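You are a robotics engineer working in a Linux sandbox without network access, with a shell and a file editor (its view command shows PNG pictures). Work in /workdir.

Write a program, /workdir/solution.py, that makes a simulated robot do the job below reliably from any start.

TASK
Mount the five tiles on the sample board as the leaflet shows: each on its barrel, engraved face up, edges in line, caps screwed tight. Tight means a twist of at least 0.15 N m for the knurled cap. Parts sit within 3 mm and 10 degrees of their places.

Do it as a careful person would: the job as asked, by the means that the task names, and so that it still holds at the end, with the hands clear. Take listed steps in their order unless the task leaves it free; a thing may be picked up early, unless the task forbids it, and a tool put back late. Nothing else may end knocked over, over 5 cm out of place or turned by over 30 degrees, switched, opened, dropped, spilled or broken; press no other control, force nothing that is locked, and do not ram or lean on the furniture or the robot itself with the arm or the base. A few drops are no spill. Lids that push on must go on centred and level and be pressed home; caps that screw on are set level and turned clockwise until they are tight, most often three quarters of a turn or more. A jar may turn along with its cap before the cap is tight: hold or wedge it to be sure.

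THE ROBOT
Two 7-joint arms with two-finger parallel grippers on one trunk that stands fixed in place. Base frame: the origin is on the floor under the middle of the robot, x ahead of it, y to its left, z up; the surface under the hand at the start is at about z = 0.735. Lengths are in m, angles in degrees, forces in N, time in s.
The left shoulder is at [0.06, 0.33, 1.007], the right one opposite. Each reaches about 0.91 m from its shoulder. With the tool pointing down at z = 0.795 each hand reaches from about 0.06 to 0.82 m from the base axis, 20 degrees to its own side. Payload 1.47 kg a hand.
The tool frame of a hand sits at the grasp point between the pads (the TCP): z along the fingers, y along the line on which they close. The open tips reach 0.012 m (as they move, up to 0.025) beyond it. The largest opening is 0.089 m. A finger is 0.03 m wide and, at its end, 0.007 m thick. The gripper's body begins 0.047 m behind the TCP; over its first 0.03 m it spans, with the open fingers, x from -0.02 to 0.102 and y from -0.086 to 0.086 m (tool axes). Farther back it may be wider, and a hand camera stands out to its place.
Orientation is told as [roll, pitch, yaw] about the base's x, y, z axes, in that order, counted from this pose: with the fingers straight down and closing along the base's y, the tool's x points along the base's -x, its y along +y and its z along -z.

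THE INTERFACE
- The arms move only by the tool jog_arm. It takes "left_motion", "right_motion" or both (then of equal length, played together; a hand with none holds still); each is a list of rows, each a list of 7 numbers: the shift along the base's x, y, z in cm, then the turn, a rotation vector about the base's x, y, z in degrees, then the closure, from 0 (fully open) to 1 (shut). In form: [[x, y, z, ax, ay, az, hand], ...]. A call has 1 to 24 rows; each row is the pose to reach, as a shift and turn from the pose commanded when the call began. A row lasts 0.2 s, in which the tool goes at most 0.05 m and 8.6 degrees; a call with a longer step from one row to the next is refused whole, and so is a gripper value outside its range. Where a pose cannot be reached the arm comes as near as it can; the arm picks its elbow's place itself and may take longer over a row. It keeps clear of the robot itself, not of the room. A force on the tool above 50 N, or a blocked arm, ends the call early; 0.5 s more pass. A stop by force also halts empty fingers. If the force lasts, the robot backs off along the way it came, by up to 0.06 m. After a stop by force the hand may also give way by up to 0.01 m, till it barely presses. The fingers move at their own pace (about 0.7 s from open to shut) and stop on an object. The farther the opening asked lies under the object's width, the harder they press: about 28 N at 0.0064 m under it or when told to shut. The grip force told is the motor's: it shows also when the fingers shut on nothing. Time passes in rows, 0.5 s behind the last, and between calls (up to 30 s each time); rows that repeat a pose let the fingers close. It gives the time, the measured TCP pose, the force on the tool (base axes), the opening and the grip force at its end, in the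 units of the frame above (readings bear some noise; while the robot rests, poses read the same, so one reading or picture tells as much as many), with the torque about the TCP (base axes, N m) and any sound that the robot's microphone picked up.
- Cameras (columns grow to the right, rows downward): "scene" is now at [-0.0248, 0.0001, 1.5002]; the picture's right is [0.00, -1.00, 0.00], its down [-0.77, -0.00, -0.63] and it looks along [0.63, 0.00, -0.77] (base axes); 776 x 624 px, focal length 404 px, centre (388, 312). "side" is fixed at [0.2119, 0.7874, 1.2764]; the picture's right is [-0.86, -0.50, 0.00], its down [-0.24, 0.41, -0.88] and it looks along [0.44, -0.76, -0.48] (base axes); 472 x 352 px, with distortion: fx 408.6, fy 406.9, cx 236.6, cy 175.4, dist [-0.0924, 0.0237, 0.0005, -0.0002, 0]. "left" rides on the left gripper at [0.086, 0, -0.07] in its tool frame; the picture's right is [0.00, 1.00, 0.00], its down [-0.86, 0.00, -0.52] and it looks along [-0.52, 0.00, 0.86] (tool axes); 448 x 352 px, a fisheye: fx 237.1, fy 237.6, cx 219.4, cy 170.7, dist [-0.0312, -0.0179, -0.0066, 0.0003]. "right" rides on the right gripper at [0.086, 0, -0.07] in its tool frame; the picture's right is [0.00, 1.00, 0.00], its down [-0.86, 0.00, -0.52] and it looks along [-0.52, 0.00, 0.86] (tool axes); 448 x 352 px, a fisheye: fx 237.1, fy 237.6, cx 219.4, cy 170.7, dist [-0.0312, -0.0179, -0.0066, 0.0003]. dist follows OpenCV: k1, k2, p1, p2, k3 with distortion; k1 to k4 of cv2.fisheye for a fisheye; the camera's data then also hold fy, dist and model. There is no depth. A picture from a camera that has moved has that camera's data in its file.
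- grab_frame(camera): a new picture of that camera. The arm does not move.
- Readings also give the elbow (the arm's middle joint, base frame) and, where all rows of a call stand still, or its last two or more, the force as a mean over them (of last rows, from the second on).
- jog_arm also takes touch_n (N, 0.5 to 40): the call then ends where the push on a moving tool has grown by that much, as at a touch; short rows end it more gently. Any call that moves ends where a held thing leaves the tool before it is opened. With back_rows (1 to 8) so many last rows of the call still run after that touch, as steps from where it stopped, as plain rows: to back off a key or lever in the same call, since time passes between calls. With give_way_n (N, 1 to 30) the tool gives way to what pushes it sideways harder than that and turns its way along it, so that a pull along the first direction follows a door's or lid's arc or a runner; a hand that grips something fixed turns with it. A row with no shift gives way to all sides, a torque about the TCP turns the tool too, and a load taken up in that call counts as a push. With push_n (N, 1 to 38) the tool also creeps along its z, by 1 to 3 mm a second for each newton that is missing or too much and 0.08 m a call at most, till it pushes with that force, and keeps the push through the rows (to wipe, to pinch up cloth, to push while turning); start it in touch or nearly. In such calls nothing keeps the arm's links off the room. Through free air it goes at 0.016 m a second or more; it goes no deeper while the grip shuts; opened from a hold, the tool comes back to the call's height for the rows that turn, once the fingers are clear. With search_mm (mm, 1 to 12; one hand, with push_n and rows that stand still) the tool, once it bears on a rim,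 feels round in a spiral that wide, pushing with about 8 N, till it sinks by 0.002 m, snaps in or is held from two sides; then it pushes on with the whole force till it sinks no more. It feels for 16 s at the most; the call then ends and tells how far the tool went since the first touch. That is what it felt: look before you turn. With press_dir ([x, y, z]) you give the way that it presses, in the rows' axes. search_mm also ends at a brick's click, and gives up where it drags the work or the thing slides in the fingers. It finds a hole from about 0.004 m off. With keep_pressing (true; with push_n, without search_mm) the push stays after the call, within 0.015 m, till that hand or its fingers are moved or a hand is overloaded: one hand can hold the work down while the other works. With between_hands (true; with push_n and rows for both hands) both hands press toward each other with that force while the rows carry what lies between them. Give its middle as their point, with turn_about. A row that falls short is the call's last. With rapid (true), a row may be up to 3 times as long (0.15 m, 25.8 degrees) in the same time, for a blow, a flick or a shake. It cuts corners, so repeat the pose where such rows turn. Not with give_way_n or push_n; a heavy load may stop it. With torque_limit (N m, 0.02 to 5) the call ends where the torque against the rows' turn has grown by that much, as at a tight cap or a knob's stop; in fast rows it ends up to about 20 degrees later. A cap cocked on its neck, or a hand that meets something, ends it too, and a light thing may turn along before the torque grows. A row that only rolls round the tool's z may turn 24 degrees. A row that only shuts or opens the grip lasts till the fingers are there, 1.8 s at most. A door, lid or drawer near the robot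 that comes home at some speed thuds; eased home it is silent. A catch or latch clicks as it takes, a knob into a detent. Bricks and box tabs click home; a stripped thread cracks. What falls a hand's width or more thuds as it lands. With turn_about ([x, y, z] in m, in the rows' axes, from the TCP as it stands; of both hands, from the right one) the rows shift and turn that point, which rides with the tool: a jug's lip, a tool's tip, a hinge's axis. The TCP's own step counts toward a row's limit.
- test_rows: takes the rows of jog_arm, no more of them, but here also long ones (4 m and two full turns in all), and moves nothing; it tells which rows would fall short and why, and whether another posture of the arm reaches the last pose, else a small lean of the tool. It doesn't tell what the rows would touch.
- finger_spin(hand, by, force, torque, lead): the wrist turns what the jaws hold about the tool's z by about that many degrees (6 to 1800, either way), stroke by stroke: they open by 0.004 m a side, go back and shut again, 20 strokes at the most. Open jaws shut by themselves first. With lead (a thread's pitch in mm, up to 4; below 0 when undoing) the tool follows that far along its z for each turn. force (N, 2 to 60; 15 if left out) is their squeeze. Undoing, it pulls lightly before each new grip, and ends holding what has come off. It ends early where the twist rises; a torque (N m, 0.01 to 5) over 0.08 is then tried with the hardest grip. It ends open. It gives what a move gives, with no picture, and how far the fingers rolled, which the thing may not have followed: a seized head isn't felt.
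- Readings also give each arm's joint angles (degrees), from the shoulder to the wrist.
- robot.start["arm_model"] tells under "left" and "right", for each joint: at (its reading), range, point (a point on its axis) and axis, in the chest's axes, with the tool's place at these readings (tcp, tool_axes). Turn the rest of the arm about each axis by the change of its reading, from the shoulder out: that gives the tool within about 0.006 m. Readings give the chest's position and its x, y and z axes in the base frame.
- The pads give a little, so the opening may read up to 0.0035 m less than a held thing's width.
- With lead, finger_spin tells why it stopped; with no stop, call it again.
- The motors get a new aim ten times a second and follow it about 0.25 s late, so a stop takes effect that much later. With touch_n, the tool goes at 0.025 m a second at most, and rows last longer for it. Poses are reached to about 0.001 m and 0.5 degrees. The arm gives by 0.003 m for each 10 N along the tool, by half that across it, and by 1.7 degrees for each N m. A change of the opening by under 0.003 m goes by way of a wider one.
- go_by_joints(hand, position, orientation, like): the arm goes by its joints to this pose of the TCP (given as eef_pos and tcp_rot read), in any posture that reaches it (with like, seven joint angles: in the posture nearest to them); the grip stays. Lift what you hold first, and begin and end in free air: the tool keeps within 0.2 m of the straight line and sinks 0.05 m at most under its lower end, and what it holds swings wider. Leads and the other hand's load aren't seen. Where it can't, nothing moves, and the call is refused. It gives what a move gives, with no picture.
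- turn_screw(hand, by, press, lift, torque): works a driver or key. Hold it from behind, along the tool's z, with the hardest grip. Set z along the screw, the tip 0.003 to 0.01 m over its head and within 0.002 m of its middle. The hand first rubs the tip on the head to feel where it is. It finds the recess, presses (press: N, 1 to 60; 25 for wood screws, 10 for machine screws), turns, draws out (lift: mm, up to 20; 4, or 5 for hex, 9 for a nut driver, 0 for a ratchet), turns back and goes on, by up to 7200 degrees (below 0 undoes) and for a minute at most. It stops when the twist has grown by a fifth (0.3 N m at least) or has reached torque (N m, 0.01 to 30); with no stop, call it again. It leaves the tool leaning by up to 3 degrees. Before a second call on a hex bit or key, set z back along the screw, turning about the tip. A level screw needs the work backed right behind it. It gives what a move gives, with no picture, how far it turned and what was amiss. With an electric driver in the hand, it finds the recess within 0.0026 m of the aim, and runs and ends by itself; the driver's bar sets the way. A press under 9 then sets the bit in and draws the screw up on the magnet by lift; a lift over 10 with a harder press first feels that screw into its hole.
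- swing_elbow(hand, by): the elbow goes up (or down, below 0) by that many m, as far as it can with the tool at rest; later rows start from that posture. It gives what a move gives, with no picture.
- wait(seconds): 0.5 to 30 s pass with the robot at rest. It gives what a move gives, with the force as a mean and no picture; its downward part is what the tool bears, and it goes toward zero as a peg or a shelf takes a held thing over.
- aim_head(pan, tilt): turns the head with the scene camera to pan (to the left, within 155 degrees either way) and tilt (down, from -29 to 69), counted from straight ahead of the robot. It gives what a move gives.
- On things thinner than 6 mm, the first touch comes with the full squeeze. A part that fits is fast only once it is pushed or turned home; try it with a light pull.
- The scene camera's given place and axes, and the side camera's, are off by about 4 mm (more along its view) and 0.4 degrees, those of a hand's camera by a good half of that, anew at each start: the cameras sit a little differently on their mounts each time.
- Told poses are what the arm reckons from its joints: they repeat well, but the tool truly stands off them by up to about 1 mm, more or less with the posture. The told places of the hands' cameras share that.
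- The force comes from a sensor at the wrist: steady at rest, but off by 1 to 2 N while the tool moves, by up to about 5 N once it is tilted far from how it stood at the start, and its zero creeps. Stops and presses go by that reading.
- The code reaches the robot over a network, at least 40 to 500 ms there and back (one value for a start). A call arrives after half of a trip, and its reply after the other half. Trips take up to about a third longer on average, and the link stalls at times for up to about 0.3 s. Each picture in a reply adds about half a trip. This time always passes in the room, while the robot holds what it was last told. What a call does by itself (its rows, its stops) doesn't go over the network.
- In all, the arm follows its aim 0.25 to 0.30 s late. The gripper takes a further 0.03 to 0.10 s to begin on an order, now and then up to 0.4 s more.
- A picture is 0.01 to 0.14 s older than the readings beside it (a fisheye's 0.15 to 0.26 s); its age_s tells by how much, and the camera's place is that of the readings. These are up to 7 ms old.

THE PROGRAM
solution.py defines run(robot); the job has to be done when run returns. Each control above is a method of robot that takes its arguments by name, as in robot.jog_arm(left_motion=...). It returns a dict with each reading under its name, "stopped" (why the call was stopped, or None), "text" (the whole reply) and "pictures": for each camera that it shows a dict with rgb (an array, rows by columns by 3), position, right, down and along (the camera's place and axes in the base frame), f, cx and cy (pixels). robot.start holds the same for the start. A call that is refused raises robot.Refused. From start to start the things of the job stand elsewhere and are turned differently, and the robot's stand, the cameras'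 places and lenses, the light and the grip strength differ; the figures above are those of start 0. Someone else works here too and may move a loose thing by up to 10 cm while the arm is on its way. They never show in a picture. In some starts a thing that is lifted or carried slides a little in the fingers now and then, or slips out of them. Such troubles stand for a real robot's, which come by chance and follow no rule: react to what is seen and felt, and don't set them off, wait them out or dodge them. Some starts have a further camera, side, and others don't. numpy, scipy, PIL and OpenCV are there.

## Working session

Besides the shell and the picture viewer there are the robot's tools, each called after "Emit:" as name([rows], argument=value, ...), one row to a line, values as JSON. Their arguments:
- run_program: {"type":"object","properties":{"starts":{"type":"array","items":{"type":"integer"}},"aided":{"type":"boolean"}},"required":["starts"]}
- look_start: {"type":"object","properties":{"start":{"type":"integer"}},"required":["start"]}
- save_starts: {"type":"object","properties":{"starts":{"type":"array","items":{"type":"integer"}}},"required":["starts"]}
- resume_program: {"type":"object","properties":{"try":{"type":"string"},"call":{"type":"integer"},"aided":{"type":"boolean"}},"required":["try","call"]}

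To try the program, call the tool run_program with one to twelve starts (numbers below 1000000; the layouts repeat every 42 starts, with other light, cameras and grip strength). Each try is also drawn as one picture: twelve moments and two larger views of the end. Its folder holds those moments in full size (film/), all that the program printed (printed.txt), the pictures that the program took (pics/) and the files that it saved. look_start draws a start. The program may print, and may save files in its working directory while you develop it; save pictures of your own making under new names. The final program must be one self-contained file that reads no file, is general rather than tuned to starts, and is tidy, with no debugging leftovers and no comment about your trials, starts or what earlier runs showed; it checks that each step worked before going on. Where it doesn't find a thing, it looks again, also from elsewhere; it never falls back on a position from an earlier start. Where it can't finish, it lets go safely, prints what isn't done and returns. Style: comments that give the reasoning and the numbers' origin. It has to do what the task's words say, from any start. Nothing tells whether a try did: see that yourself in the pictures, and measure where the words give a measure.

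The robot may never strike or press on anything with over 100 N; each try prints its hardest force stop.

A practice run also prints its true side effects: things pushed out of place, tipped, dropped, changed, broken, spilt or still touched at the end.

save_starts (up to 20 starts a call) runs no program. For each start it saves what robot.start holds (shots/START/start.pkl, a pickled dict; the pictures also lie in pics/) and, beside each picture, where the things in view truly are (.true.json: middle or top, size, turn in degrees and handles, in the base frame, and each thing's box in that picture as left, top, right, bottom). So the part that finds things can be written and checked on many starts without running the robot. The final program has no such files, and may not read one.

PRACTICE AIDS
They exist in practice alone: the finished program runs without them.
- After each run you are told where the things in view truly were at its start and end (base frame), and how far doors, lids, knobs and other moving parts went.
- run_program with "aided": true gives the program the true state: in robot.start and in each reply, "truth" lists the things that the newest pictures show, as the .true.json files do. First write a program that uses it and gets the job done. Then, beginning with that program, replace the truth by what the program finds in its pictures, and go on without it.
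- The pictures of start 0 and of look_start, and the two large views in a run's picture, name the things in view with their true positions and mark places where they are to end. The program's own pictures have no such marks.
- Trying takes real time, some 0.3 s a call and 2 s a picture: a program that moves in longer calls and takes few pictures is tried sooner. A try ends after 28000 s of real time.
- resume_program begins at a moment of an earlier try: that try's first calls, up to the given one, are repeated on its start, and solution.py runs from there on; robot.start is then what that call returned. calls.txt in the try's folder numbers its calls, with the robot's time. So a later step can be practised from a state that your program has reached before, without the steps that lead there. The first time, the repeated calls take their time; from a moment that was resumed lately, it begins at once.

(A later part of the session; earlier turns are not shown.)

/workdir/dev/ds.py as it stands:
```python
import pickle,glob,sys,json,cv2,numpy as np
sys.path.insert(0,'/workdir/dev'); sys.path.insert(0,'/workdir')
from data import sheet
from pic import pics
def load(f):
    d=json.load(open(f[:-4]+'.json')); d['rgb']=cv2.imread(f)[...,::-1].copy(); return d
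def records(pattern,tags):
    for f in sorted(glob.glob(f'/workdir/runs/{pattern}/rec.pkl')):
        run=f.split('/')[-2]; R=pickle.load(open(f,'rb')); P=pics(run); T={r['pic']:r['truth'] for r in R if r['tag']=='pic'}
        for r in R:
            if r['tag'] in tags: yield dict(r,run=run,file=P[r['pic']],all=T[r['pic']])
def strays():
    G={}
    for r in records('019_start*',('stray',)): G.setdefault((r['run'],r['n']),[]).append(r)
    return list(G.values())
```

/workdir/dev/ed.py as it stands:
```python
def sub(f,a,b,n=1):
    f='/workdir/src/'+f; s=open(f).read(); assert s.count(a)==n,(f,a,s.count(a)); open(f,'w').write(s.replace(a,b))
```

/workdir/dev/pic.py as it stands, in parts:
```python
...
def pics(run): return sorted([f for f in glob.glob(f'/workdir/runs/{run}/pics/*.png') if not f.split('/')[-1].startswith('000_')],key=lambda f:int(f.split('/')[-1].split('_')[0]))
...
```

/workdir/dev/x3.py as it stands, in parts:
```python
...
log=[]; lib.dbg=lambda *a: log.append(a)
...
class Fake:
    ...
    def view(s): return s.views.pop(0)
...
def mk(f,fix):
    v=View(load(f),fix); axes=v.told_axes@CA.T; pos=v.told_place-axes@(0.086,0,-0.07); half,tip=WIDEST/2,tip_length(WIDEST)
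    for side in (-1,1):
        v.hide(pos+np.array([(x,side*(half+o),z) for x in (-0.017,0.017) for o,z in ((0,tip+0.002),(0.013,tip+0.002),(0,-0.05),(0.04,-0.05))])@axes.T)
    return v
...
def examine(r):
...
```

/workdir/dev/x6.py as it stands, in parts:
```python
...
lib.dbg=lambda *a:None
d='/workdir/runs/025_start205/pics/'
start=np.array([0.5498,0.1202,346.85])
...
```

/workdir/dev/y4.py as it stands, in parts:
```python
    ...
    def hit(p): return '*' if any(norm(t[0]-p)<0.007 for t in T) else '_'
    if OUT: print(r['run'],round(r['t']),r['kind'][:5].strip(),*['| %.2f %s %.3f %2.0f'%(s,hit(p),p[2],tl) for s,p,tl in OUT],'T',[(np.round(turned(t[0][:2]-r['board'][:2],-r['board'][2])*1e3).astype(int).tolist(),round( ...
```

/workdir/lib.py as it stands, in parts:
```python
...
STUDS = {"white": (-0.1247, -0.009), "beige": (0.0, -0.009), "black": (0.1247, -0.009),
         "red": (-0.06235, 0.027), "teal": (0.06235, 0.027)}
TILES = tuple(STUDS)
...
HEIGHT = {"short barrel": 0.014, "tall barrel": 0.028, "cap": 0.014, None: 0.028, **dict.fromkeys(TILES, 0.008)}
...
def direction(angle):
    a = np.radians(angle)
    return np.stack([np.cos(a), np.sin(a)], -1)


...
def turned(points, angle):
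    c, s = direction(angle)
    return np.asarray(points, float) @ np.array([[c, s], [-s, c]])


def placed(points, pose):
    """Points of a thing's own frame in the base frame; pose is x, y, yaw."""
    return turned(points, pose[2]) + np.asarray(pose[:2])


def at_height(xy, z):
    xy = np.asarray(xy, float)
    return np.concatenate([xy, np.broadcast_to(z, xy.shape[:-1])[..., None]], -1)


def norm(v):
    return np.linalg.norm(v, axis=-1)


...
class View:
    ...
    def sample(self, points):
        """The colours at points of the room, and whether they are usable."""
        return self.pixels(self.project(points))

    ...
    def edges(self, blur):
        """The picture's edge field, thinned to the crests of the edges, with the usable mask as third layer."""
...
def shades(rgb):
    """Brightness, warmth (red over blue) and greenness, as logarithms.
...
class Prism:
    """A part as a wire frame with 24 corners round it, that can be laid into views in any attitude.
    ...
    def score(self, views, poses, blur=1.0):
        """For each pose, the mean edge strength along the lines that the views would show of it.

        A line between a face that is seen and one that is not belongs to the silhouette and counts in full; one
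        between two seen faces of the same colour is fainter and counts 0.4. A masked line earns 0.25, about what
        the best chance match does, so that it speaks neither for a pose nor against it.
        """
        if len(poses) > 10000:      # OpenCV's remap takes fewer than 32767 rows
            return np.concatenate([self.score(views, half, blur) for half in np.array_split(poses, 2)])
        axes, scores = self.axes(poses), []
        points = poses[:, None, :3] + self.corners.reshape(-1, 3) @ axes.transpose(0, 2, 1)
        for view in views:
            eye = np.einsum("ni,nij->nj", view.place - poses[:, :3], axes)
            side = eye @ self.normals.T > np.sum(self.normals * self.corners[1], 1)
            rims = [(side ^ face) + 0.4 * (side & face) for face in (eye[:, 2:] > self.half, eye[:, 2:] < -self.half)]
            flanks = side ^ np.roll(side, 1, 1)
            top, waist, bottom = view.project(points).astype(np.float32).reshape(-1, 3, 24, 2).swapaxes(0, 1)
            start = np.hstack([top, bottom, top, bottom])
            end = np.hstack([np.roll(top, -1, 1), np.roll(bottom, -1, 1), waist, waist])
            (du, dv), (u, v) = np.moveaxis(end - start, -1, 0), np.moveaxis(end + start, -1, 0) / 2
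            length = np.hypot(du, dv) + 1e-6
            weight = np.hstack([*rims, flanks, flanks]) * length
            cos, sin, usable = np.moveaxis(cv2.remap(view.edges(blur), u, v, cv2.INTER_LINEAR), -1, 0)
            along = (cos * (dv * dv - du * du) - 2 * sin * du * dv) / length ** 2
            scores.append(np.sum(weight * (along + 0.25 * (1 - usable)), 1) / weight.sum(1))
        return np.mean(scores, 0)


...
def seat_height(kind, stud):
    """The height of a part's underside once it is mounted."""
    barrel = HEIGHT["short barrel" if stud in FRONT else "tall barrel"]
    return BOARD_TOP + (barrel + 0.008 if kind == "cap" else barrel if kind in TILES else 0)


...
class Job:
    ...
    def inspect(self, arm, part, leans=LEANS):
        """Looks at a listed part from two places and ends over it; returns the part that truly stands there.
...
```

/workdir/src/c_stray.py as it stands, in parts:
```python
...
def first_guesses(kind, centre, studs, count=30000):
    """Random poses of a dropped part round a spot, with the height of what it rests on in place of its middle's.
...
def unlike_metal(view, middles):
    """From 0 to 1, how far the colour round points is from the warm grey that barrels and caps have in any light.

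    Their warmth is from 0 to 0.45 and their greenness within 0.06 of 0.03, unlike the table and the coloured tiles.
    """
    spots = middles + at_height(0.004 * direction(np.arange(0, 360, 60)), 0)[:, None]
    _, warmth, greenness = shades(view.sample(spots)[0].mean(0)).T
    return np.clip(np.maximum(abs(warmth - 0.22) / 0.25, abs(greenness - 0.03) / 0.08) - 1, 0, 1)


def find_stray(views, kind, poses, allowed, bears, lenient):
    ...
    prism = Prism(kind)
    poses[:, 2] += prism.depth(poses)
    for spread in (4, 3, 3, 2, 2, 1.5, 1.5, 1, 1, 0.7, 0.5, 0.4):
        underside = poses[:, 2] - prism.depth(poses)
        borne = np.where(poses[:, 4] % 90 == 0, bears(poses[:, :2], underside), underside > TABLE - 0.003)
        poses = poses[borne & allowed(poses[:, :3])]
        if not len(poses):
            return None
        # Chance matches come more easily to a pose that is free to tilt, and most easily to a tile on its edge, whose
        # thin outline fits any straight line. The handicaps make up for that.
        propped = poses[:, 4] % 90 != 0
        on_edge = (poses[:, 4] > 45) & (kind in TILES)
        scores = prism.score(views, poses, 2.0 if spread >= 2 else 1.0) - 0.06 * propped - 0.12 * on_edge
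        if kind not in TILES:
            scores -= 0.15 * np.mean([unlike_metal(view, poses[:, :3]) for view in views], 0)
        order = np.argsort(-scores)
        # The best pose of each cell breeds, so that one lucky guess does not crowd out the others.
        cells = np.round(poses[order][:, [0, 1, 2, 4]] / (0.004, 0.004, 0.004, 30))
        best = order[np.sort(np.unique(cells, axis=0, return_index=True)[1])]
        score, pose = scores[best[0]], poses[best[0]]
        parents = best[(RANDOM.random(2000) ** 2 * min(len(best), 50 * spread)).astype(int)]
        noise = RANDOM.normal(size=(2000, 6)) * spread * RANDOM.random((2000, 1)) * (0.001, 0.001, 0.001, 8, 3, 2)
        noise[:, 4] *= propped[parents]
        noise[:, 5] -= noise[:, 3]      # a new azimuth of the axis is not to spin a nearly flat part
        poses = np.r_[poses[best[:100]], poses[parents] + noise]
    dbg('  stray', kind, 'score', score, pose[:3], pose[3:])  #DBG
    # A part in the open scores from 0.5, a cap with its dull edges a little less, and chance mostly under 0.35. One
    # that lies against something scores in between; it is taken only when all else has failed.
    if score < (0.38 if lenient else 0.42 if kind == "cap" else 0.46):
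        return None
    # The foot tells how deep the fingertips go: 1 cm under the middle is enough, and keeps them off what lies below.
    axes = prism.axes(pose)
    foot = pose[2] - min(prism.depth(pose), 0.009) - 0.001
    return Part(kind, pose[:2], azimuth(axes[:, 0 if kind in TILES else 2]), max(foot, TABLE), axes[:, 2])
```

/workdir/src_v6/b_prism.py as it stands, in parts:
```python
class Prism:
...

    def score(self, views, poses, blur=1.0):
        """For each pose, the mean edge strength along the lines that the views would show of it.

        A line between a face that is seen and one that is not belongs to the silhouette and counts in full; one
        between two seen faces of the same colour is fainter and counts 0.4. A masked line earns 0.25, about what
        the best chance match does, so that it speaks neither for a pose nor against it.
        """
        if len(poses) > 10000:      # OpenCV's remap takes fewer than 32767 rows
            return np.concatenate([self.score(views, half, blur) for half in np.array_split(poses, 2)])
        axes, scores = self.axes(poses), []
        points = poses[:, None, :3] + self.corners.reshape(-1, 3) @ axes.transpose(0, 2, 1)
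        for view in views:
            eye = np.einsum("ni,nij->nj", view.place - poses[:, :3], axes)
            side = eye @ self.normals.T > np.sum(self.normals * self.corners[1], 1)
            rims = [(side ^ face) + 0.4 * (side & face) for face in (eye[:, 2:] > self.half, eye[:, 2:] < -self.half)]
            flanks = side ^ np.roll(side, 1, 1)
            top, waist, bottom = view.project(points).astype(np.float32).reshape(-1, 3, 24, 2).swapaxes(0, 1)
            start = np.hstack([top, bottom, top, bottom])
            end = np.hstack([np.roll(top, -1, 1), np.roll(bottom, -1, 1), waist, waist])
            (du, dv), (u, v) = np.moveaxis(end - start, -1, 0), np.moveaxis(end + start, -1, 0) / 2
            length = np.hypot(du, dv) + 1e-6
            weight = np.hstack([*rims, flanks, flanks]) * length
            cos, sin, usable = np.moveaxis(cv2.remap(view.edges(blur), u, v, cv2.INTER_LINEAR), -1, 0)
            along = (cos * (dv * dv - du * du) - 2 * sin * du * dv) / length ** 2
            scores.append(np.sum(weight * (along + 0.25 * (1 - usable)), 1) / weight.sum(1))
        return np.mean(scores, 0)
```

View /tmp/a.png

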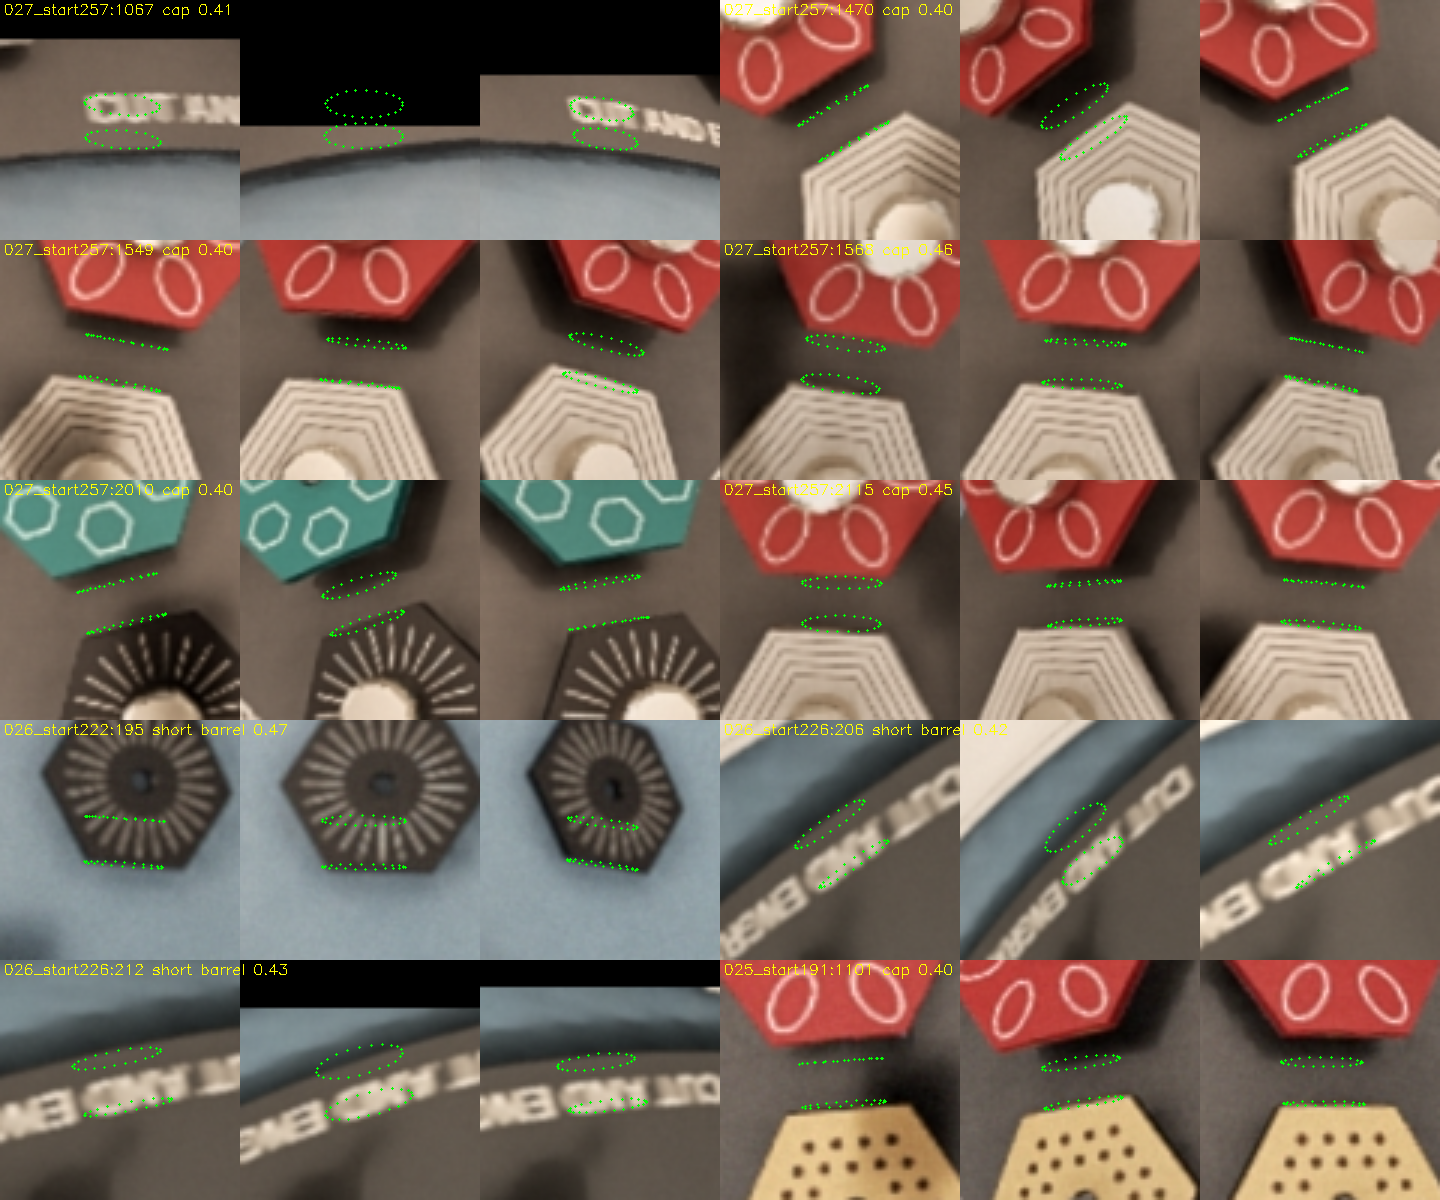

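```bash
cd /workdir/dev; cat > y3.py <<'E'
"""brightness at true strays' middles, and on the board"""
from x3 import *
A={}
for pat in sys.argv[1:]:
  seen={}
  for r in records(pat,('examine',)):
    if r['kind'] in TILES or not r.get('all'): continue
    name={'cap':'knurled cap'}.get(r['kind'],r['kind'])
    T=[(np.array(t['centre']),t['tilt']) for t in r['all'] if t['name']==name and abs(np.array(t['centre'][:2])-r['centre']).max()<0.08 and not any(norm(np.array(t['centre'])-np.r_[placed(STUDS[st],r['board']),seat_height(k,st)+HEIGHT[k]/2])<0.007 for k,st in r['mounted'])]
    if not T: continue
    key=(r['run'],tuple(np.round(T[0][0],2)))
    if key in seen: continue
    seen[key]=1
    P=pics(r['run']); views=[mk(P[r['pic']-k],r['fix']) for k in range(r['n'])]
    gaps=[np.r_[placed(p,r['board']),0.76] for p in ((-0.093,0.009),(-0.031,0.009),(0.031,0.009),(0.093,0.009))]
    gaps=[g for g in gaps if abs(g[:2]-r['centre']).max()<0.08 and norm(g-T[0][0])>0.03]
    pts=np.array([T[0][0]]+gaps); out=[]
    for v in views:
        spots=pts+at_height(0.005*direction(np.arange(0,360,60)),0)[:,None]; rgb,ok=v.sample(spots)
        ref=np.median(shades(v.rgb[v.usable>0])[:,0])
        out.append(np.where(ok.all(0),shades(rgb.mean(0))[:,0]-ref,np.nan))
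    out=np.array(out)
    A.setdefault((r['kind'],'lying' if 20<T[0][1]<160 else 'up'),[]).append(out[:,0].tolist()+[np.nan]*(3-len(out)))
    for g in out[:,1:].T: A.setdefault(('gap',''),[]).append(g.tolist()+[np.nan]*(3-len(out)))
import warnings; warnings.simplefilter('ignore')
for k,v in A.items():
    v=np.array(v); print(k,len(v),'each',np.round(np.nanpercentile(v,[0,2,10,50,90,98,100]),2),'mean',np.round(np.nanpercentile(np.nanmean(v,1),[0,2,10,50,90,98,100]),2))
E
python3 y3.py '026*' '025*' '024*' '023*'
```

```text
('short barrel', 'up') 54 each [-0.48 -0.22 -0.07  0.2   0.41  0.61  0.76] mean [-0.16 -0.09  0.04  0.18  0.32  0.55  0.6 ]
('tall barrel', 'lying') 8 each [-0.35 -0.25 -0.09  0.19  0.33  0.43  0.45] mean [-0.06 -0.05  0.02  0.15  0.25  0.28  0.29]
('gap', '') 93 each [-1.65 -1.25 -0.91 -0.36 -0.1  -0.01  0.03] mean [-1.54 -1.19 -0.83 -0.37 -0.12 -0.06 -0.05]
('tall barrel', 'up') 52 each [-0.51 -0.35 -0.14  0.13  0.39  0.54  0.81] mean [-0.37 -0.17 -0.09  0.13  0.33  0.45  0.5 ]
('cap', 'up') 144 each [-0.69 -0.41 -0.11  0.28  0.56  0.74  0.97] mean [-0.33 -0.26 -0.01  0.27  0.5   0.61  0.78]
('cap', 'lying') 51 each [-0.7  -0.46 -0.12  0.09  0.27  0.47  0.53] mean [-0.32 -0.28 -0.09  0.11  0.22  0.29  0.31]
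('short barrel', 'lying') 9 each [-0.55 -0.35 -0.08  0.23  0.6   0.65  0.67] mean [-0.24 -0.22 -0.11  0.25  0.58  0.61  0.61]
```

```bash
cd /workdir/dev; cat > y7.py <<'E'
"""round searches: variants"""
from x3 import *
import inspect, textwrap
orig=lib.find_stray; um=lib.unlike_metal
src=textwrap.dedent(inspect.getsource(lib.Prism.score)).replace("scores.append(np.sum(weight * (along + 0.25 * (1 - usable)), 1) / weight.sum(1))",
"""val = along + 0.25 * (1 - usable); weight = weight / weight.sum(1, keepdims=True); m = np.sum(weight * val, 1)
        aniso = abs(np.sum(weight * (val - m[:, None]) * (du + 1j * dv) ** 2 / length ** 2, 1))
        scores.append(m - LAM[0] * aniso)""")
lib.LAM=[0]; exec(src,lib.__dict__); lib.Prism.score=lib.score
def dark(view,middles):
    spots = middles + at_height(0.005 * direction(np.arange(0, 360, 60)), 0)[:, None]
    b, warmth, greenness = shades(view.sample(spots)[0].mean(0)).T
    if not hasattr(view,'ref'): view.ref=np.median(shades(view.rgb[view.usable>0])[:,0])
    return np.clip(np.max([abs(warmth - 0.22) / 0.25-1, abs(greenness - 0.03) / 0.08 - 1,(view.ref-b-0.15)/0.4*view.sample(spots)[1].all(0)],0), 0, 1)
OUT=[]
def wrapper(views,kind,poses,allowed,bears,lenient):
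    res=[]
    for f,lam in ((dark,0),(um,0.4),(dark,0.4)):
        lib.unlike_metal=f; lib.LAM[0]=lam
        log.clear(); orig(views,kind,poses.copy(),allowed,bears,True); l=[x for x in log if 'stray' in x[0]]
        res.append((l[0][3],l[0][4],l[0][5][1]) if l else (0,np.zeros(3),0))
    lib.LAM[0]=0; OUT[:]=res
lib.find_stray=wrapper
OLD={}
for f in ('/tmp/y4a.txt','/tmp/y4b.txt'):
    for l in open(f):
        p=l.split()
        if len(p)>12 and p[3]=='|' and (float(p[9])>=0.355 or (float(p[9])>0.27 and 'T []' not in l)) and not (p[0]=='025_start205' and p[2]=='cap'): OLD[p[0],int(p[1])]=' '.join(p[8:13])
part=int(sys.argv[1]); i=0
for r in records('02[4-7]*',('examine',)):
    if (r['run'],round(r['t'])) not in OLD or r['kind'] in TILES: continue
    i+=1
    if i%2!=part: continue
    OUT[:]=[]; examine(r); name={'cap':'knurled cap'}.get(r['kind'],r['kind'])
    T=[(np.array(t['centre']),t['tilt']) for t in r.get('all') or [] if t['name']==name and abs(np.array(t['centre'][:2])-r['centre']).max()<0.1 and not any(norm(np.array(t['centre'])-np.r_[placed(STUDS[st],r['board']),seat_height(k,st)+HEIGHT[k]/2])<0.007 for k,st in r['mounted'])]
    def hit(p): return '*' if any(norm(t[0]-p)<0.007 for t in T) else '_'
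    if OUT: print(r['run'],round(r['t']),r['kind'][:5].strip(),OLD[r['run'],round(r['t'])],*['| %.2f %s %.3f %2.0f'%(s,hit(p),p[2],tl) for s,p,tl in OUT],'T',[(np.round(turned(t[0][:2]-r['board'][:2],-r['board'][2])*1e3).astype(int).tolist(),round(float(t[0][2]),3),round(t[1])) for t in T if t[1]%180 or t[0][2]>0.75],flush=True)
E
export OMP_NUM_THREADS=1 OPENBLAS_NUM_THREADS=1; pgrep -f y4.py; (nohup python3 y7.py 0 > /tmp/y7a.txt 2>&1 &) ; (nohup python3 y7.py 1 > /tmp/y7b.txt 2>&1 &); sleep 570; wc -l /tmp/y7?.txt; tail -3 /tmp/y7a.txt
```

```text
  112 /tmp/y7a.txt
  110 /tmp/y7b.txt
  222 total
026_start229 968 cap | 0.34 _ 0.779 90 | 0.28 _ 0.760 90 | 0.25 _ 0.798 90 | 0.25 _ 0.759 90 T [([77, 11], 0.756, 180)]
026_start229 1055 cap | 0.55 * 0.746 90 | 0.55 * 0.746 90 | 0.53 * 0.745 90 | 0.53 * 0.745 90 T [([-280, 40], 0.746, 90)]
026_start229 1171 cap | 0.30 _ 0.793 90 | 0.33 _ 0.785 90 | 0.30 _ 0.785 90 | 0.29 _ 0.784 90 T [([76, 11], 0.756, 180)]
```

```bash
sleep 150; pgrep -f y7.py; cd /tmp; cat > an.py <<'E'
import re,numpy as np
rows=[]
for f in ('/tmp/y7a.txt','/tmp/y7b.txt'):
    for l in open(f):
        p=l.split()
        if len(p)<23: continue
        rows.append((p[0],int(p[1]),p[2],[(float(p[4+5*k]),p[5+5*k]) for k in range(4)],l.strip()))
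B=[0,.28,.30,.32,.34,.36,.38,.40,.42,.46,.5,1]; print(B)
for kind in ('cap','short','tall'):
    R=[r for r in rows if r[2]==kind]
    for i,name in enumerate(('colour','+dark ','+aniso','both  ')):
        t=np.array([r[3][i][0] for r in R if r[3][i][1]=='*']); f=np.array([r[3][i][0] for r in R if r[3][i][1]=='_'])
        print(kind,name,'true',len(t),np.histogram(t,B)[0],'false',len(f),np.histogram(f,B)[0])
print()
for r in sorted(rows):
    s,h=r[3][3]
    if (h=='_' and s>=0.34) or (any(x[1]=='*' for x in r[3]) and s<0.40): print(r[4][4:160])
E
python3 an.py
```

```text
[0, 0.28, 0.3, 0.32, 0.34, 0.36, 0.38, 0.4, 0.42, 0.46, 0.5, 1]
cap colour true 100 [ 0  0  2  1  4  3  1  6  8 17 58] false 71 [ 0  9  7  5  6 18  7 10  3  3  3]
cap +dark  true 100 [ 0  0  1  3  6  1  0  6  9 17 57] false 71 [ 3 15 19  5  7  9  5  1  1  4  2]
cap +aniso true 103 [ 2  2  2  5  2  4  5  6 13 25 37] false 68 [31  6  7  7  6  5  0  0  2  0  4]
cap both   true 103 [ 2  2  4  8  1  2  4  7 13 23 37] false 68 [34 12  2  4  4  6  0  0  2  1  3]
short colour true 26 [ 0  0  0  0  0  1  2  6  0  0 17] false 20 [0 0 0 0 0 2 2 4 5 6 1]
short +dark  true 27 [ 0  1  0  0  0  0  2  6  0  0 18] false 19 [3 2 1 4 2 1 1 2 2 0 1]
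short +aniso true 26 [ 0  0  0  0  1  1  6  0  0  0 18] false 20 [2 2 2 0 2 3 1 0 3 4 1]
short both   true 26 [ 0  0  0  0  1  1  6  1  0  0 17] false 20 [6 3 3 5 0 2 0 0 0 0 1]
tall colour true 25 [ 0  0  0  0  0  0  0  0  0  0 25] false 11 [0 0 0 0 1 3 4 1 2 0 0]
tall +dark  true 28 [ 1  1  0  0  0  0  0  0  0  0 26] false 8 [4 0 0 0 2 2 0 0 0 0 0]
tall +aniso true 26 [ 0  0  1  0  0  0  1  0  0  1 23] false 10 [1 2 1 0 1 1 2 1 1 0 0]
tall both   true 28 [ 1  1  0  0  0  1  0  0  0  2 23] false 8 [4 2 1 0 1 0 0 0 0 0 0]

start186 228 tall | 0.36 _ 0.758 35 | 0.61 * 0.750 -0 | 0.39 * 0.753 13 | 0.36 * 0.753 25 T []
start186 739 cap | 0.48 _ 0.741 11 | 0.49 _ 0.740  7 | 0.45 _ 0.742  4 | 0.45 _ 0.743  5 T []
start188 1232 cap | 0.55 _ 0.746 90 | 0.47 _ 0.746 90 | 0.53 _ 0.746 90 | 0.45 _ 0.746 90 T []
start192 195 short | 0.39 _ 0.746 90 | 0.28 * 0.739  0 | 0.36 _ 0.744 90 | 0.26 _ 0.739  0 T []
start192 1038 cap | 0.36 _ 0.757 90 | 0.47 _ 0.748 15 | 0.63 _ 0.741 -5 | 0.61 _ 0.742  7 T []
start200 1150 cap | 0.55 _ 0.739 0 | 0.55 * 0.747 90 | 0.54 _ 0.739  0 | 0.53 _ 0.738  0 T [([-67, -140], 0.746, 90)]
start201 345 tall | 0.40 _ 0.746 90 | 0.29 * 0.747 90 | 0.38 _ 0.745 90 | 0.29 * 0.748 90 T []
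start202 682 cap | 0.40 * 0.760 90 | 0.36 _ 0.754 54 | 0.37 * 0.759 90 | 0.32 * 0.759 90 T [([-151, -43], 0.76, 90)]
start202 916 cap | 0.40 * 0.759 90 | 0.35 * 0.759 90 | 0.38 * 0.760 90 | 0.33 * 0.759 90 T [([-152, -44], 0.76, 90)]
start202 994 cap | 0.40 * 0.758 0 | 0.41 * 0.760 90 | 0.38 * 0.761 90 | 0.38 * 0.761 90 T [([-152, -45], 0.76, 90)]
start202 1104 cap | 0.38 * 0.759 90 | 0.33 * 0.760 90 | 0.36 * 0.760 90 | 0.31 * 0.759 90 T [([-152, -43], 0.76, 90)]
start203 915 cap | 0.52 * 0.746 90 | 0.52 * 0.746 90 | 0.30 * 0.744  0 | 0.30 * 0.744  0 T [([80, -133], 0.746, 90)]
start203 1035 cap | 0.41 * 0.747 90 | 0.41 * 0.748 90 | 0.36 * 0.747 90 | 0.36 * 0.747 90 T [([83, -88], 0.746, 90)]
start203 1363 cap | 0.52 * 0.746 90 | 0.51 * 0.746 90 | 0.48 * 0.746 90 | 0.32 * 0.744  0 T [([84, -88], 0.746, 90)]
start203 1384 cap | 0.30 * 0.748 90 | 0.41 * 0.748 90 | 0.38 * 0.748 90 | 0.38 * 0.749 90 T [([84, -88], 0.746, 90)]
start186 86 short | 0.65 _ 0.742 8 | 0.62 _ 0.742  4 | 0.62 _ 0.743  1 | 0.60 _ 0.744  2 T []
start186 748 cap | 0.41 _ 0.751 8 | 0.47 _ 0.747  7 | 0.45 _ 0.742  8 | 0.46 _ 0.743  8 T []
start201 965 cap | 0.41 * 0.777 0 | 0.41 * 0.778  0 | 0.39 * 0.778  0 | 0.39 * 0.778  0 T [([-3, -30], 0.778, 0)]
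start203 731 cap | 0.46 * 0.741 0 | 0.40 * 0.742  0 | 0.44 * 0.742  0 | 0.39 * 0.742  0 T []
start203 832 cap | 0.37 * 0.755 0 | 0.33 * 0.755  0 | 0.34 * 0.755  0 | 0.30 * 0.755  0 T [([84, -40], 0.756, 0)]
start204 142 short | 0.40 _ 0.764 20 | 0.38 _ 0.770 17 | 0.48 _ 0.757 21 | 0.37 _ 0.769 16 T []
start205 2276 tall | 0.38 _ 0.796 37 | 0.37 _ 0.766 31 | 0.37 _ 0.788 39 | 0.35 _ 0.789 45 T [([94, 27], 0.763, 0)]
start206 333 tall | 0.38 _ 0.749 90 | 0.25 * 0.747  0 | 0.39 _ 0.746 90 | 0.25 * 0.749  0 T []
start222 286 short | 0.39 * 0.743 0 | 0.39 * 0.742  0 | 0.36 * 0.742  0 | 0.36 * 0.743  0 T []
start222 877 cap | 0.48 _ 0.744 43 | 0.59 _ 0.741  2 | 0.55 _ 0.742  3 | 0.55 _ 0.742  1 T []
start223 953 cap | 0.38 _ 0.739 0 | 0.38 _ 0.739  0 | 0.36 _ 0.740  0 | 0.37 _ 0.739  0 T []
start223 1238 cap | 0.38 _ 0.738 0 | 0.38 _ 0.738  0 | 0.37 _ 0.738  0 | 0.37 _ 0.738  0 T []
start224 168 short | 0.39 * 0.763 90 | 0.39 * 0.761 90 | 0.34 * 0.760 90 | 0.34 * 0.759 90 T [([-9, -21], 0.761, 90)]
start224 1014 short | 0.41 * 0.764 90 | 0.41 * 0.764 90 | 0.39 * 0.764 90 | 0.39 * 0.764 90 T [([-18, -22], 0.761, 90), ([0, -10], 0.776, 10)]
start224 1210 short | 0.40 * 0.763 90 | 0.41 * 0.764 90 | 0.38 * 0.763 90 | 0.38 * 0.763 90 T [([-19, -22], 0.761, 90), ([0, -10], 0.776, 10)]
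start224 1399 short | 0.40 * 0.763 90 | 0.40 * 0.763 90 | 0.38 * 0.763 90 | 0.39 * 0.764 90 T [([-18, -22], 0.761, 90), ([0, -10], 0.776, 10)]
start224 1589 short | 0.37 * 0.778 18 | 0.41 * 0.764 90 | 0.39 * 0.762 90 | 0.39 * 0.763 90 T [([-19, -22], 0.761, 90), ([-1, -10], 0.776, 10)]
start224 1792 short | 0.40 * 0.764 90 | 0.41 * 0.764 90 | 0.38 * 0.764 90 | 0.39 * 0.763 90 T [([-18, -21], 0.761, 90), ([0, -10], 0.776, 10)]
start224 1991 short | 0.40 * 0.764 90 | 0.41 * 0.763 90 | 0.39 * 0.763 90 | 0.39 * 0.763 90 T [([-18, -22], 0.761, 90), ([0, -10], 0.776, 10)]
start225 1035 cap | 0.40 * 0.778 0 | 0.40 * 0.778  0 | 0.37 * 0.778  0 | 0.37 * 0.778  0 T [([-125, -27], 0.778, 0)]
start225 1236 cap | 0.34 _ 0.760 90 | 0.31 * 0.784 90 | 0.33 * 0.782 90 | 0.33 * 0.782 90 T [([-124, -29], 0.782, 90)]
start225 1440 cap | 0.35 * 0.782 90 | 0.31 _ 0.757 90 | 0.29 * 0.780  0 | 0.29 * 0.779  0 T [([-124, -28], 0.782, 90)]
start225 1470 cap | 0.32 _ 0.761 90 | 0.31 _ 0.757 90 | 0.25 _ 0.798 90 | 0.27 * 0.785 90 T [([-124, -28], 0.782, 90)]
start225 1579 cap | 0.34 _ 0.762 90 | 0.31 _ 0.761 90 | 0.28 * 0.777  0 | 0.28 * 0.777  0 T [([-124, -28], 0.782, 90)]
start225 1631 cap | 0.32 * 0.781 90 | 0.32 * 0.782 90 | 0.30 * 0.782 90 | 0.31 _ 0.784 90 T [([-124, -28], 0.782, 90)]
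start225 1725 cap | 0.34 * 0.783 90 | 0.34 * 0.782 90 | 0.32 * 0.783 90 | 0.32 * 0.783 90 T [([-124, -28], 0.782, 90)]
start225 2062 cap | 0.34 * 0.782 90 | 0.34 * 0.782 90 | 0.27 * 0.782 90 | 0.32 * 0.782 90 T [([-124, -28], 0.782, 90)]
start225 2153 cap | 0.37 * 0.783 90 | 0.32 _ 0.757 90 | 0.27 * 0.785 90 | 0.27 * 0.779  0 T [([-124, -28], 0.782, 90)]
start225 2314 cap | 0.34 * 0.779 90 | 0.34 * 0.783 90 | 0.32 * 0.779 90 | 0.32 * 0.779 90 T [([-124, -28], 0.782, 90)]
start226 212 short | 0.43 _ 0.759 90 | 0.43 _ 0.759 90 | 0.36 _ 0.759 90 | 0.36 _ 0.759 90 T []
start226 825 cap | 0.37 _ 0.738 0 | 0.38 _ 0.738  0 | 0.35 _ 0.738  0 | 0.36 _ 0.738  0 T []
start226 859 cap | 0.36 _ 0.738 0 | 0.37 _ 0.738  0 | 0.35 _ 0.738  0 | 0.35 _ 0.738  0 T []
start226 896 cap | 0.37 _ 0.738 0 | 0.37 _ 0.738  0 | 0.36 _ 0.738  0 | 0.36 _ 0.738  0 T []
start226 1049 cap | 0.36 _ 0.738 0 | 0.37 _ 0.738  0 | 0.35 _ 0.738  0 | 0.35 _ 0.738  0 T []
start226 1093 cap | 0.37 _ 0.738 0 | 0.37 _ 0.738  0 | 0.36 _ 0.738  0 | 0.36 _ 0.738  0 T []
start226 1186 cap | 0.36 _ 0.738 0 | 0.37 _ 0.739  0 | 0.35 _ 0.738  0 | 0.35 _ 0.738  0 T []
start226 1219 cap | 0.36 _ 0.738 0 | 0.37 _ 0.738  0 | 0.34 _ 0.738  0 | 0.34 _ 0.738  0 T []
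start231 855 cap | 0.36 * 0.780 0 | 0.36 * 0.779  0 | 0.32 * 0.780  0 | 0.31 * 0.779  0 T [([-124, 9], 0.778, 0)]
start231 1254 cap | 0.30 * 0.763 90 | 0.35 * 0.763 90 | 0.33 * 0.763 90 | 0.33 * 0.763 90 T [([-77, -5], 0.76, 90)]
start231 1263 cap | 0.37 _ 0.757 90 | 0.35 * 0.763 90 | 0.35 * 0.763 90 | 0.34 * 0.763 90 T [([-77, -5], 0.76, 90)]
start257 1067 cap | 0.41 _ 0.757 90 | 0.41 _ 0.758 90 | 0.36 _ 0.758 90 | 0.36 _ 0.757 90 T []
```

```bash
cd /workdir/dev && python3 - <<'E'
from ed import sub
sub('b_prism.py','''    def score(self, views, poses, blur=1.0):''','''    def score(self, views, poses, blur=1.0, strictness=0.0):''')
sub('b_prism.py','''        the best chance match does, so that it speaks neither for a pose nor against it.
        """
        if len(poses) > 10000:      # OpenCV's remap takes fewer than 32767 rows
            return np.concatenate([self.score(views, half, blur) for half in np.array_split(poses, 2)])
''','''        the best chance match does, so that it speaks neither for a pose nor against it. Strictness marks a pose down
        by how much its strength depends on the lines' direction, as it does between any two parallel edges.
        """
        if len(poses) > 10000:      # OpenCV's remap takes fewer than 32767 rows
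            return np.concatenate([self.score(views, half, blur, strictness) for half in np.array_split(poses, 2)])
''')
sub('b_prism.py','''            along = (cos * (dv * dv - du * du) - 2 * sin * du * dv) / length ** 2
            scores.append(np.sum(weight * (along + 0.25 * (1 - usable)), 1) / weight.sum(1))
''','''            twice = ((dv - 1j * du) / length) ** 2      # twice the angle of each line's normal, as a complex number
            strength = cos * twice.real + sin * twice.imag + 0.25 * (1 - usable)
            mean = np.average(strength, 1, weight)
            scores.append(mean - strictness * abs(np.average((strength - mean[:, None]) * twice, 1, weight)))
''')
sub('c_stray.py','''    """From 0 to 1, how far the colour round points is from the warm grey that barrels and caps have in any light.

    Their warmth is from 0 to 0.45 and their greenness within 0.06 of 0.03, unlike the table and the coloured tiles.
    """
    spots = middles + at_height(0.004 * direction(np.arange(0, 360, 60)), 0)[:, None]
    _, warmth, greenness = shades(view.sample(spots)[0].mean(0)).T
    return np.clip(np.maximum(abs(warmth - 0.22) / 0.25, abs(greenness - 0.03) / 0.08) - 1, 0, 1)
''','''    """From 0 to 1, how far the colour round points is from the light, warm grey of barrels and caps.

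    In any light their warmth is from 0 to 0.45 and their greenness from 0 to 0.1, unlike the table and the coloured
    tiles. They are seldom more than 0.15 darker than the picture's median, and the board mostly 0.4.
    """
    rgb, usable = view.sample(middles + at_height(0.005 * direction(np.arange(0, 360, 60)), 0)[:, None])
    brightness, warmth, greenness = shades(rgb.mean(0)).T
    darker = np.median(shades(view.rgb[view.usable > 0][::50])[:, 0]) - brightness
    off = (darker - 0.15) / 0.4, abs(warmth - 0.22) / 0.25 - 1, abs(greenness - 0.03) / 0.08 - 1
    return np.clip(np.max(off, 0), 0, 1) * usable.all(0)
''')
sub('c_stray.py','''        # Chance matches come more easily to a pose that is free to tilt, and most easily to a tile on its edge, whose
        # thin outline fits any straight line. The handicaps make up for that.
        propped = poses[:, 4] % 90 != 0
        on_edge = (poses[:, 4] > 45) & (kind in TILES)
        scores = prism.score(views, poses, 2.0 if spread >= 2 else 1.0) - 0.06 * propped - 0.12 * on_edge
        if kind not in TILES:
            scores -= 0.15 * np.mean([unlike_metal(view, poses[:, :3]) for view in views], 0)
        order''','''        # Chance matches come more easily to a pose that is free to tilt, to a tile on its edge, whose thin outline
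        # fits any straight line, and to a small part. The handicaps make up for that.
        propped, blur = poses[:, 4] % 90 != 0, 2.0 if spread >= 2 else 1.0
        if kind in TILES:
            scores = prism.score(views, poses, blur) - 0.12 * (poses[:, 4] > 45)
        else:
            scores = prism.score(views, poses, blur, 0.4 / max(spread, 1))
            scores -= 0.15 * np.mean([unlike_metal(view, poses[:, :3]) for view in views], 0)
        scores -= 0.06 * propped
        order''')
sub('c_stray.py','''    # A part in the open scores from 0.5, a cap with its dull edges a little less, and chance mostly under 0.35. One
    # that lies against something scores in between; it is taken only when all else has failed.
    if score < (0.38 if lenient else 0.42 if kind == "cap" else 0.46):
''','''    # A tile in the open scores from 0.5 and chance mostly under 0.35; the small parts' handicaps take 0.07 off both.
    # A part that lies against something scores in between, and is taken only when all else has failed.
    if score < (0.38 if lenient else 0.46) - 0.07 * (kind not in TILES):
''')
E
cd ..; sh build.sh; cat src/[a-g]_*.py | awk 'length>120'
cat > dev/y8.py <<'E'
"""round searches: present code, three seeds"""
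from x3 import *
orig=lib.find_stray
OUT=[]
def wrapper(views,kind,poses,allowed,bears,lenient):
    res=[]
    for k in range(3):
        log.clear(); orig(views,kind,first_guesses(kind,r['centre'],[]),allowed,bears,True); l=[x for x in log if 'stray' in x[0]]
        res.append((l[0][3],l[0][4],l[0][5][1]) if l else (0,np.zeros(3),0))
    OUT[:]=res
lib.find_stray=wrapper
OLD={}
for f in ('/tmp/y4a.txt','/tmp/y4b.txt'):
    for l in open(f):
        p=l.split()
        if len(p)>12 and p[3]=='|' and (float(p[9])>=0.355 or (float(p[9])>0.27 and 'T []' not in l)) and not (p[0]=='025_start205' and p[2]=='cap'): OLD[p[0],int(p[1])]=' '.join(p[3:8])
part=int(sys.argv[1]); i=0
for r in records('02[4-7]*',('examine',)):
    if (r['run'],round(r['t'])) not in OLD or r['kind'] in TILES: continue
    i+=1
    if i%2!=part: continue
    OUT[:]=[]; examine(r); name={'cap':'knurled cap'}.get(r['kind'],r['kind'])
    T=[(np.array(t['centre']),t['tilt']) for t in r.get('all') or [] if t['name']==name and abs(np.array(t['centre'][:2])-r['centre']).max()<0.13 and not any(norm(np.array(t['centre'])-np.r_[placed(STUDS[st],r['board']),seat_height(k,st)+HEIGHT[k]/2])<0.007 for k,st in r['mounted'])]
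    def hit(p): return '*' if any(norm(t[0]-p)<0.007 for t in T) else '_'
    if OUT: print(r['run'],round(r['t']),r['kind'][:5].strip(),OLD[r['run'],round(r['t'])],*['| %.2f %s %.3f %2.0f'%(s,hit(p),p[2],tl) for s,p,tl in OUT],'T',[(np.round(turned(t[0][:2]-r['board'][:2],-r['board'][2])*1e3).astype(int).tolist(),round(float(t[0][2]),3),round(t[1])) for t in T if t[1]%180 or t[0][2]>0.75],flush=True)
E
cd dev; export OMP_NUM_THREADS=1 OPENBLAS_NUM_THREADS=1; (nohup python3 y8.py 0 > /tmp/y7a.txt 2>&1 &) ; (nohup python3 y8.py 1 > /tmp/y7b.txt 2>&1 &); sleep 575; wc -l /tmp/y7?.txt; tail -3 /tmp/y7a.txt
```

```text
    dbg('  tile', colour, fit.pose, 'agree', fit.agree, fit.seen, 'raised', fit.raised * 1e3, 'lines', lines, 'marks', marks)  #DBG
    dbg('  round', xy, kind, np.array([s[0] for s in standing.values()]), 'lying', lying, 'r', (RIM[kind] + fit.grown) * 1e3, 'raised', fit.raised * 1e3, 'rough', rough)  #DBG
        rec('inspect', centre=part.xy, fix=arm.camera_fix, board=bench.board, seen=[(p.kind, p.xy, p.yaw, p.axis[2]) for p in seen], heading=heading, lean=lean)  #DBG
        dbg('look', part.kind, part.xy, '->', found and (found.kind, (found.xy - part.xy) * 1e3), [(p.kind, p.xy) for p in seen if p is not found])  #DBG
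            dbg('put down', part.kind, xy, 'lean', lean, 'above', (arm.position[2] - lowest) * 1e3, arm.read('joint angles'), (arm.reply['stopped'] or '')[30:70])  #DBG
        rec('examine', kind=kind, centre=xy, fix=self.nearest_arm(xy).camera_fix, board=bench.board, mounted=list(bench.mounted), n=len(views))  #DBG
        dbg('DRAG', part.kind, part.xy, part.foot, part.axis, 'way', way, 'touched', touched, (arm.position[2] - tcp[2]) * 1e3)  #DBG
        dbg('GRASP', arm.side, part.kind, part.xy, part.foot, part.axis, 'swing', wrap(heading - arm.bearing(part.xy)), 'lean', lean, 'width', width, 'gap', gap)  #DBG
            dbg('INSERT', kind, stud, 'sink', (tip - underside()) * 1e3, 'err', (arm.position - tcp(tip))[:2] * 1e3, arm.read('wrist_force'))  #DBG
                dbg('SEARCH sink', (tip - underside()) * 1e3, 'err', (arm.position - tcp(tip))[:2] * 1e3, 'relative', turned((arm.position - tcp(tip))[:2] * 1e3, -heading))  #DBG
  115 /tmp/y7a.txt
  114 /tmp/y7b.txt
  229 total
026_start229 1648 cap | 0.36 _ 0.793 90 | 0.28 _ 0.784 90 | 0.28 _ 0.775 90 | 0.28 _ 0.781 90 T [([77, 10], 0.756, 180)]
026_start229 1762 cap | 0.37 _ 0.793 90 | 0.27 _ 0.780 90 | 0.31 _ 0.785 90 | 0.27 _ 0.775  0 T [([77, 10], 0.756, 180)]
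026_start231 326 tall | 0.61 * 0.763 0 | 0.57 * 0.763  0 | 0.57 * 0.763  0 | 0.57 * 0.762  0 T [([100, -64], 0.763, 0)]
```

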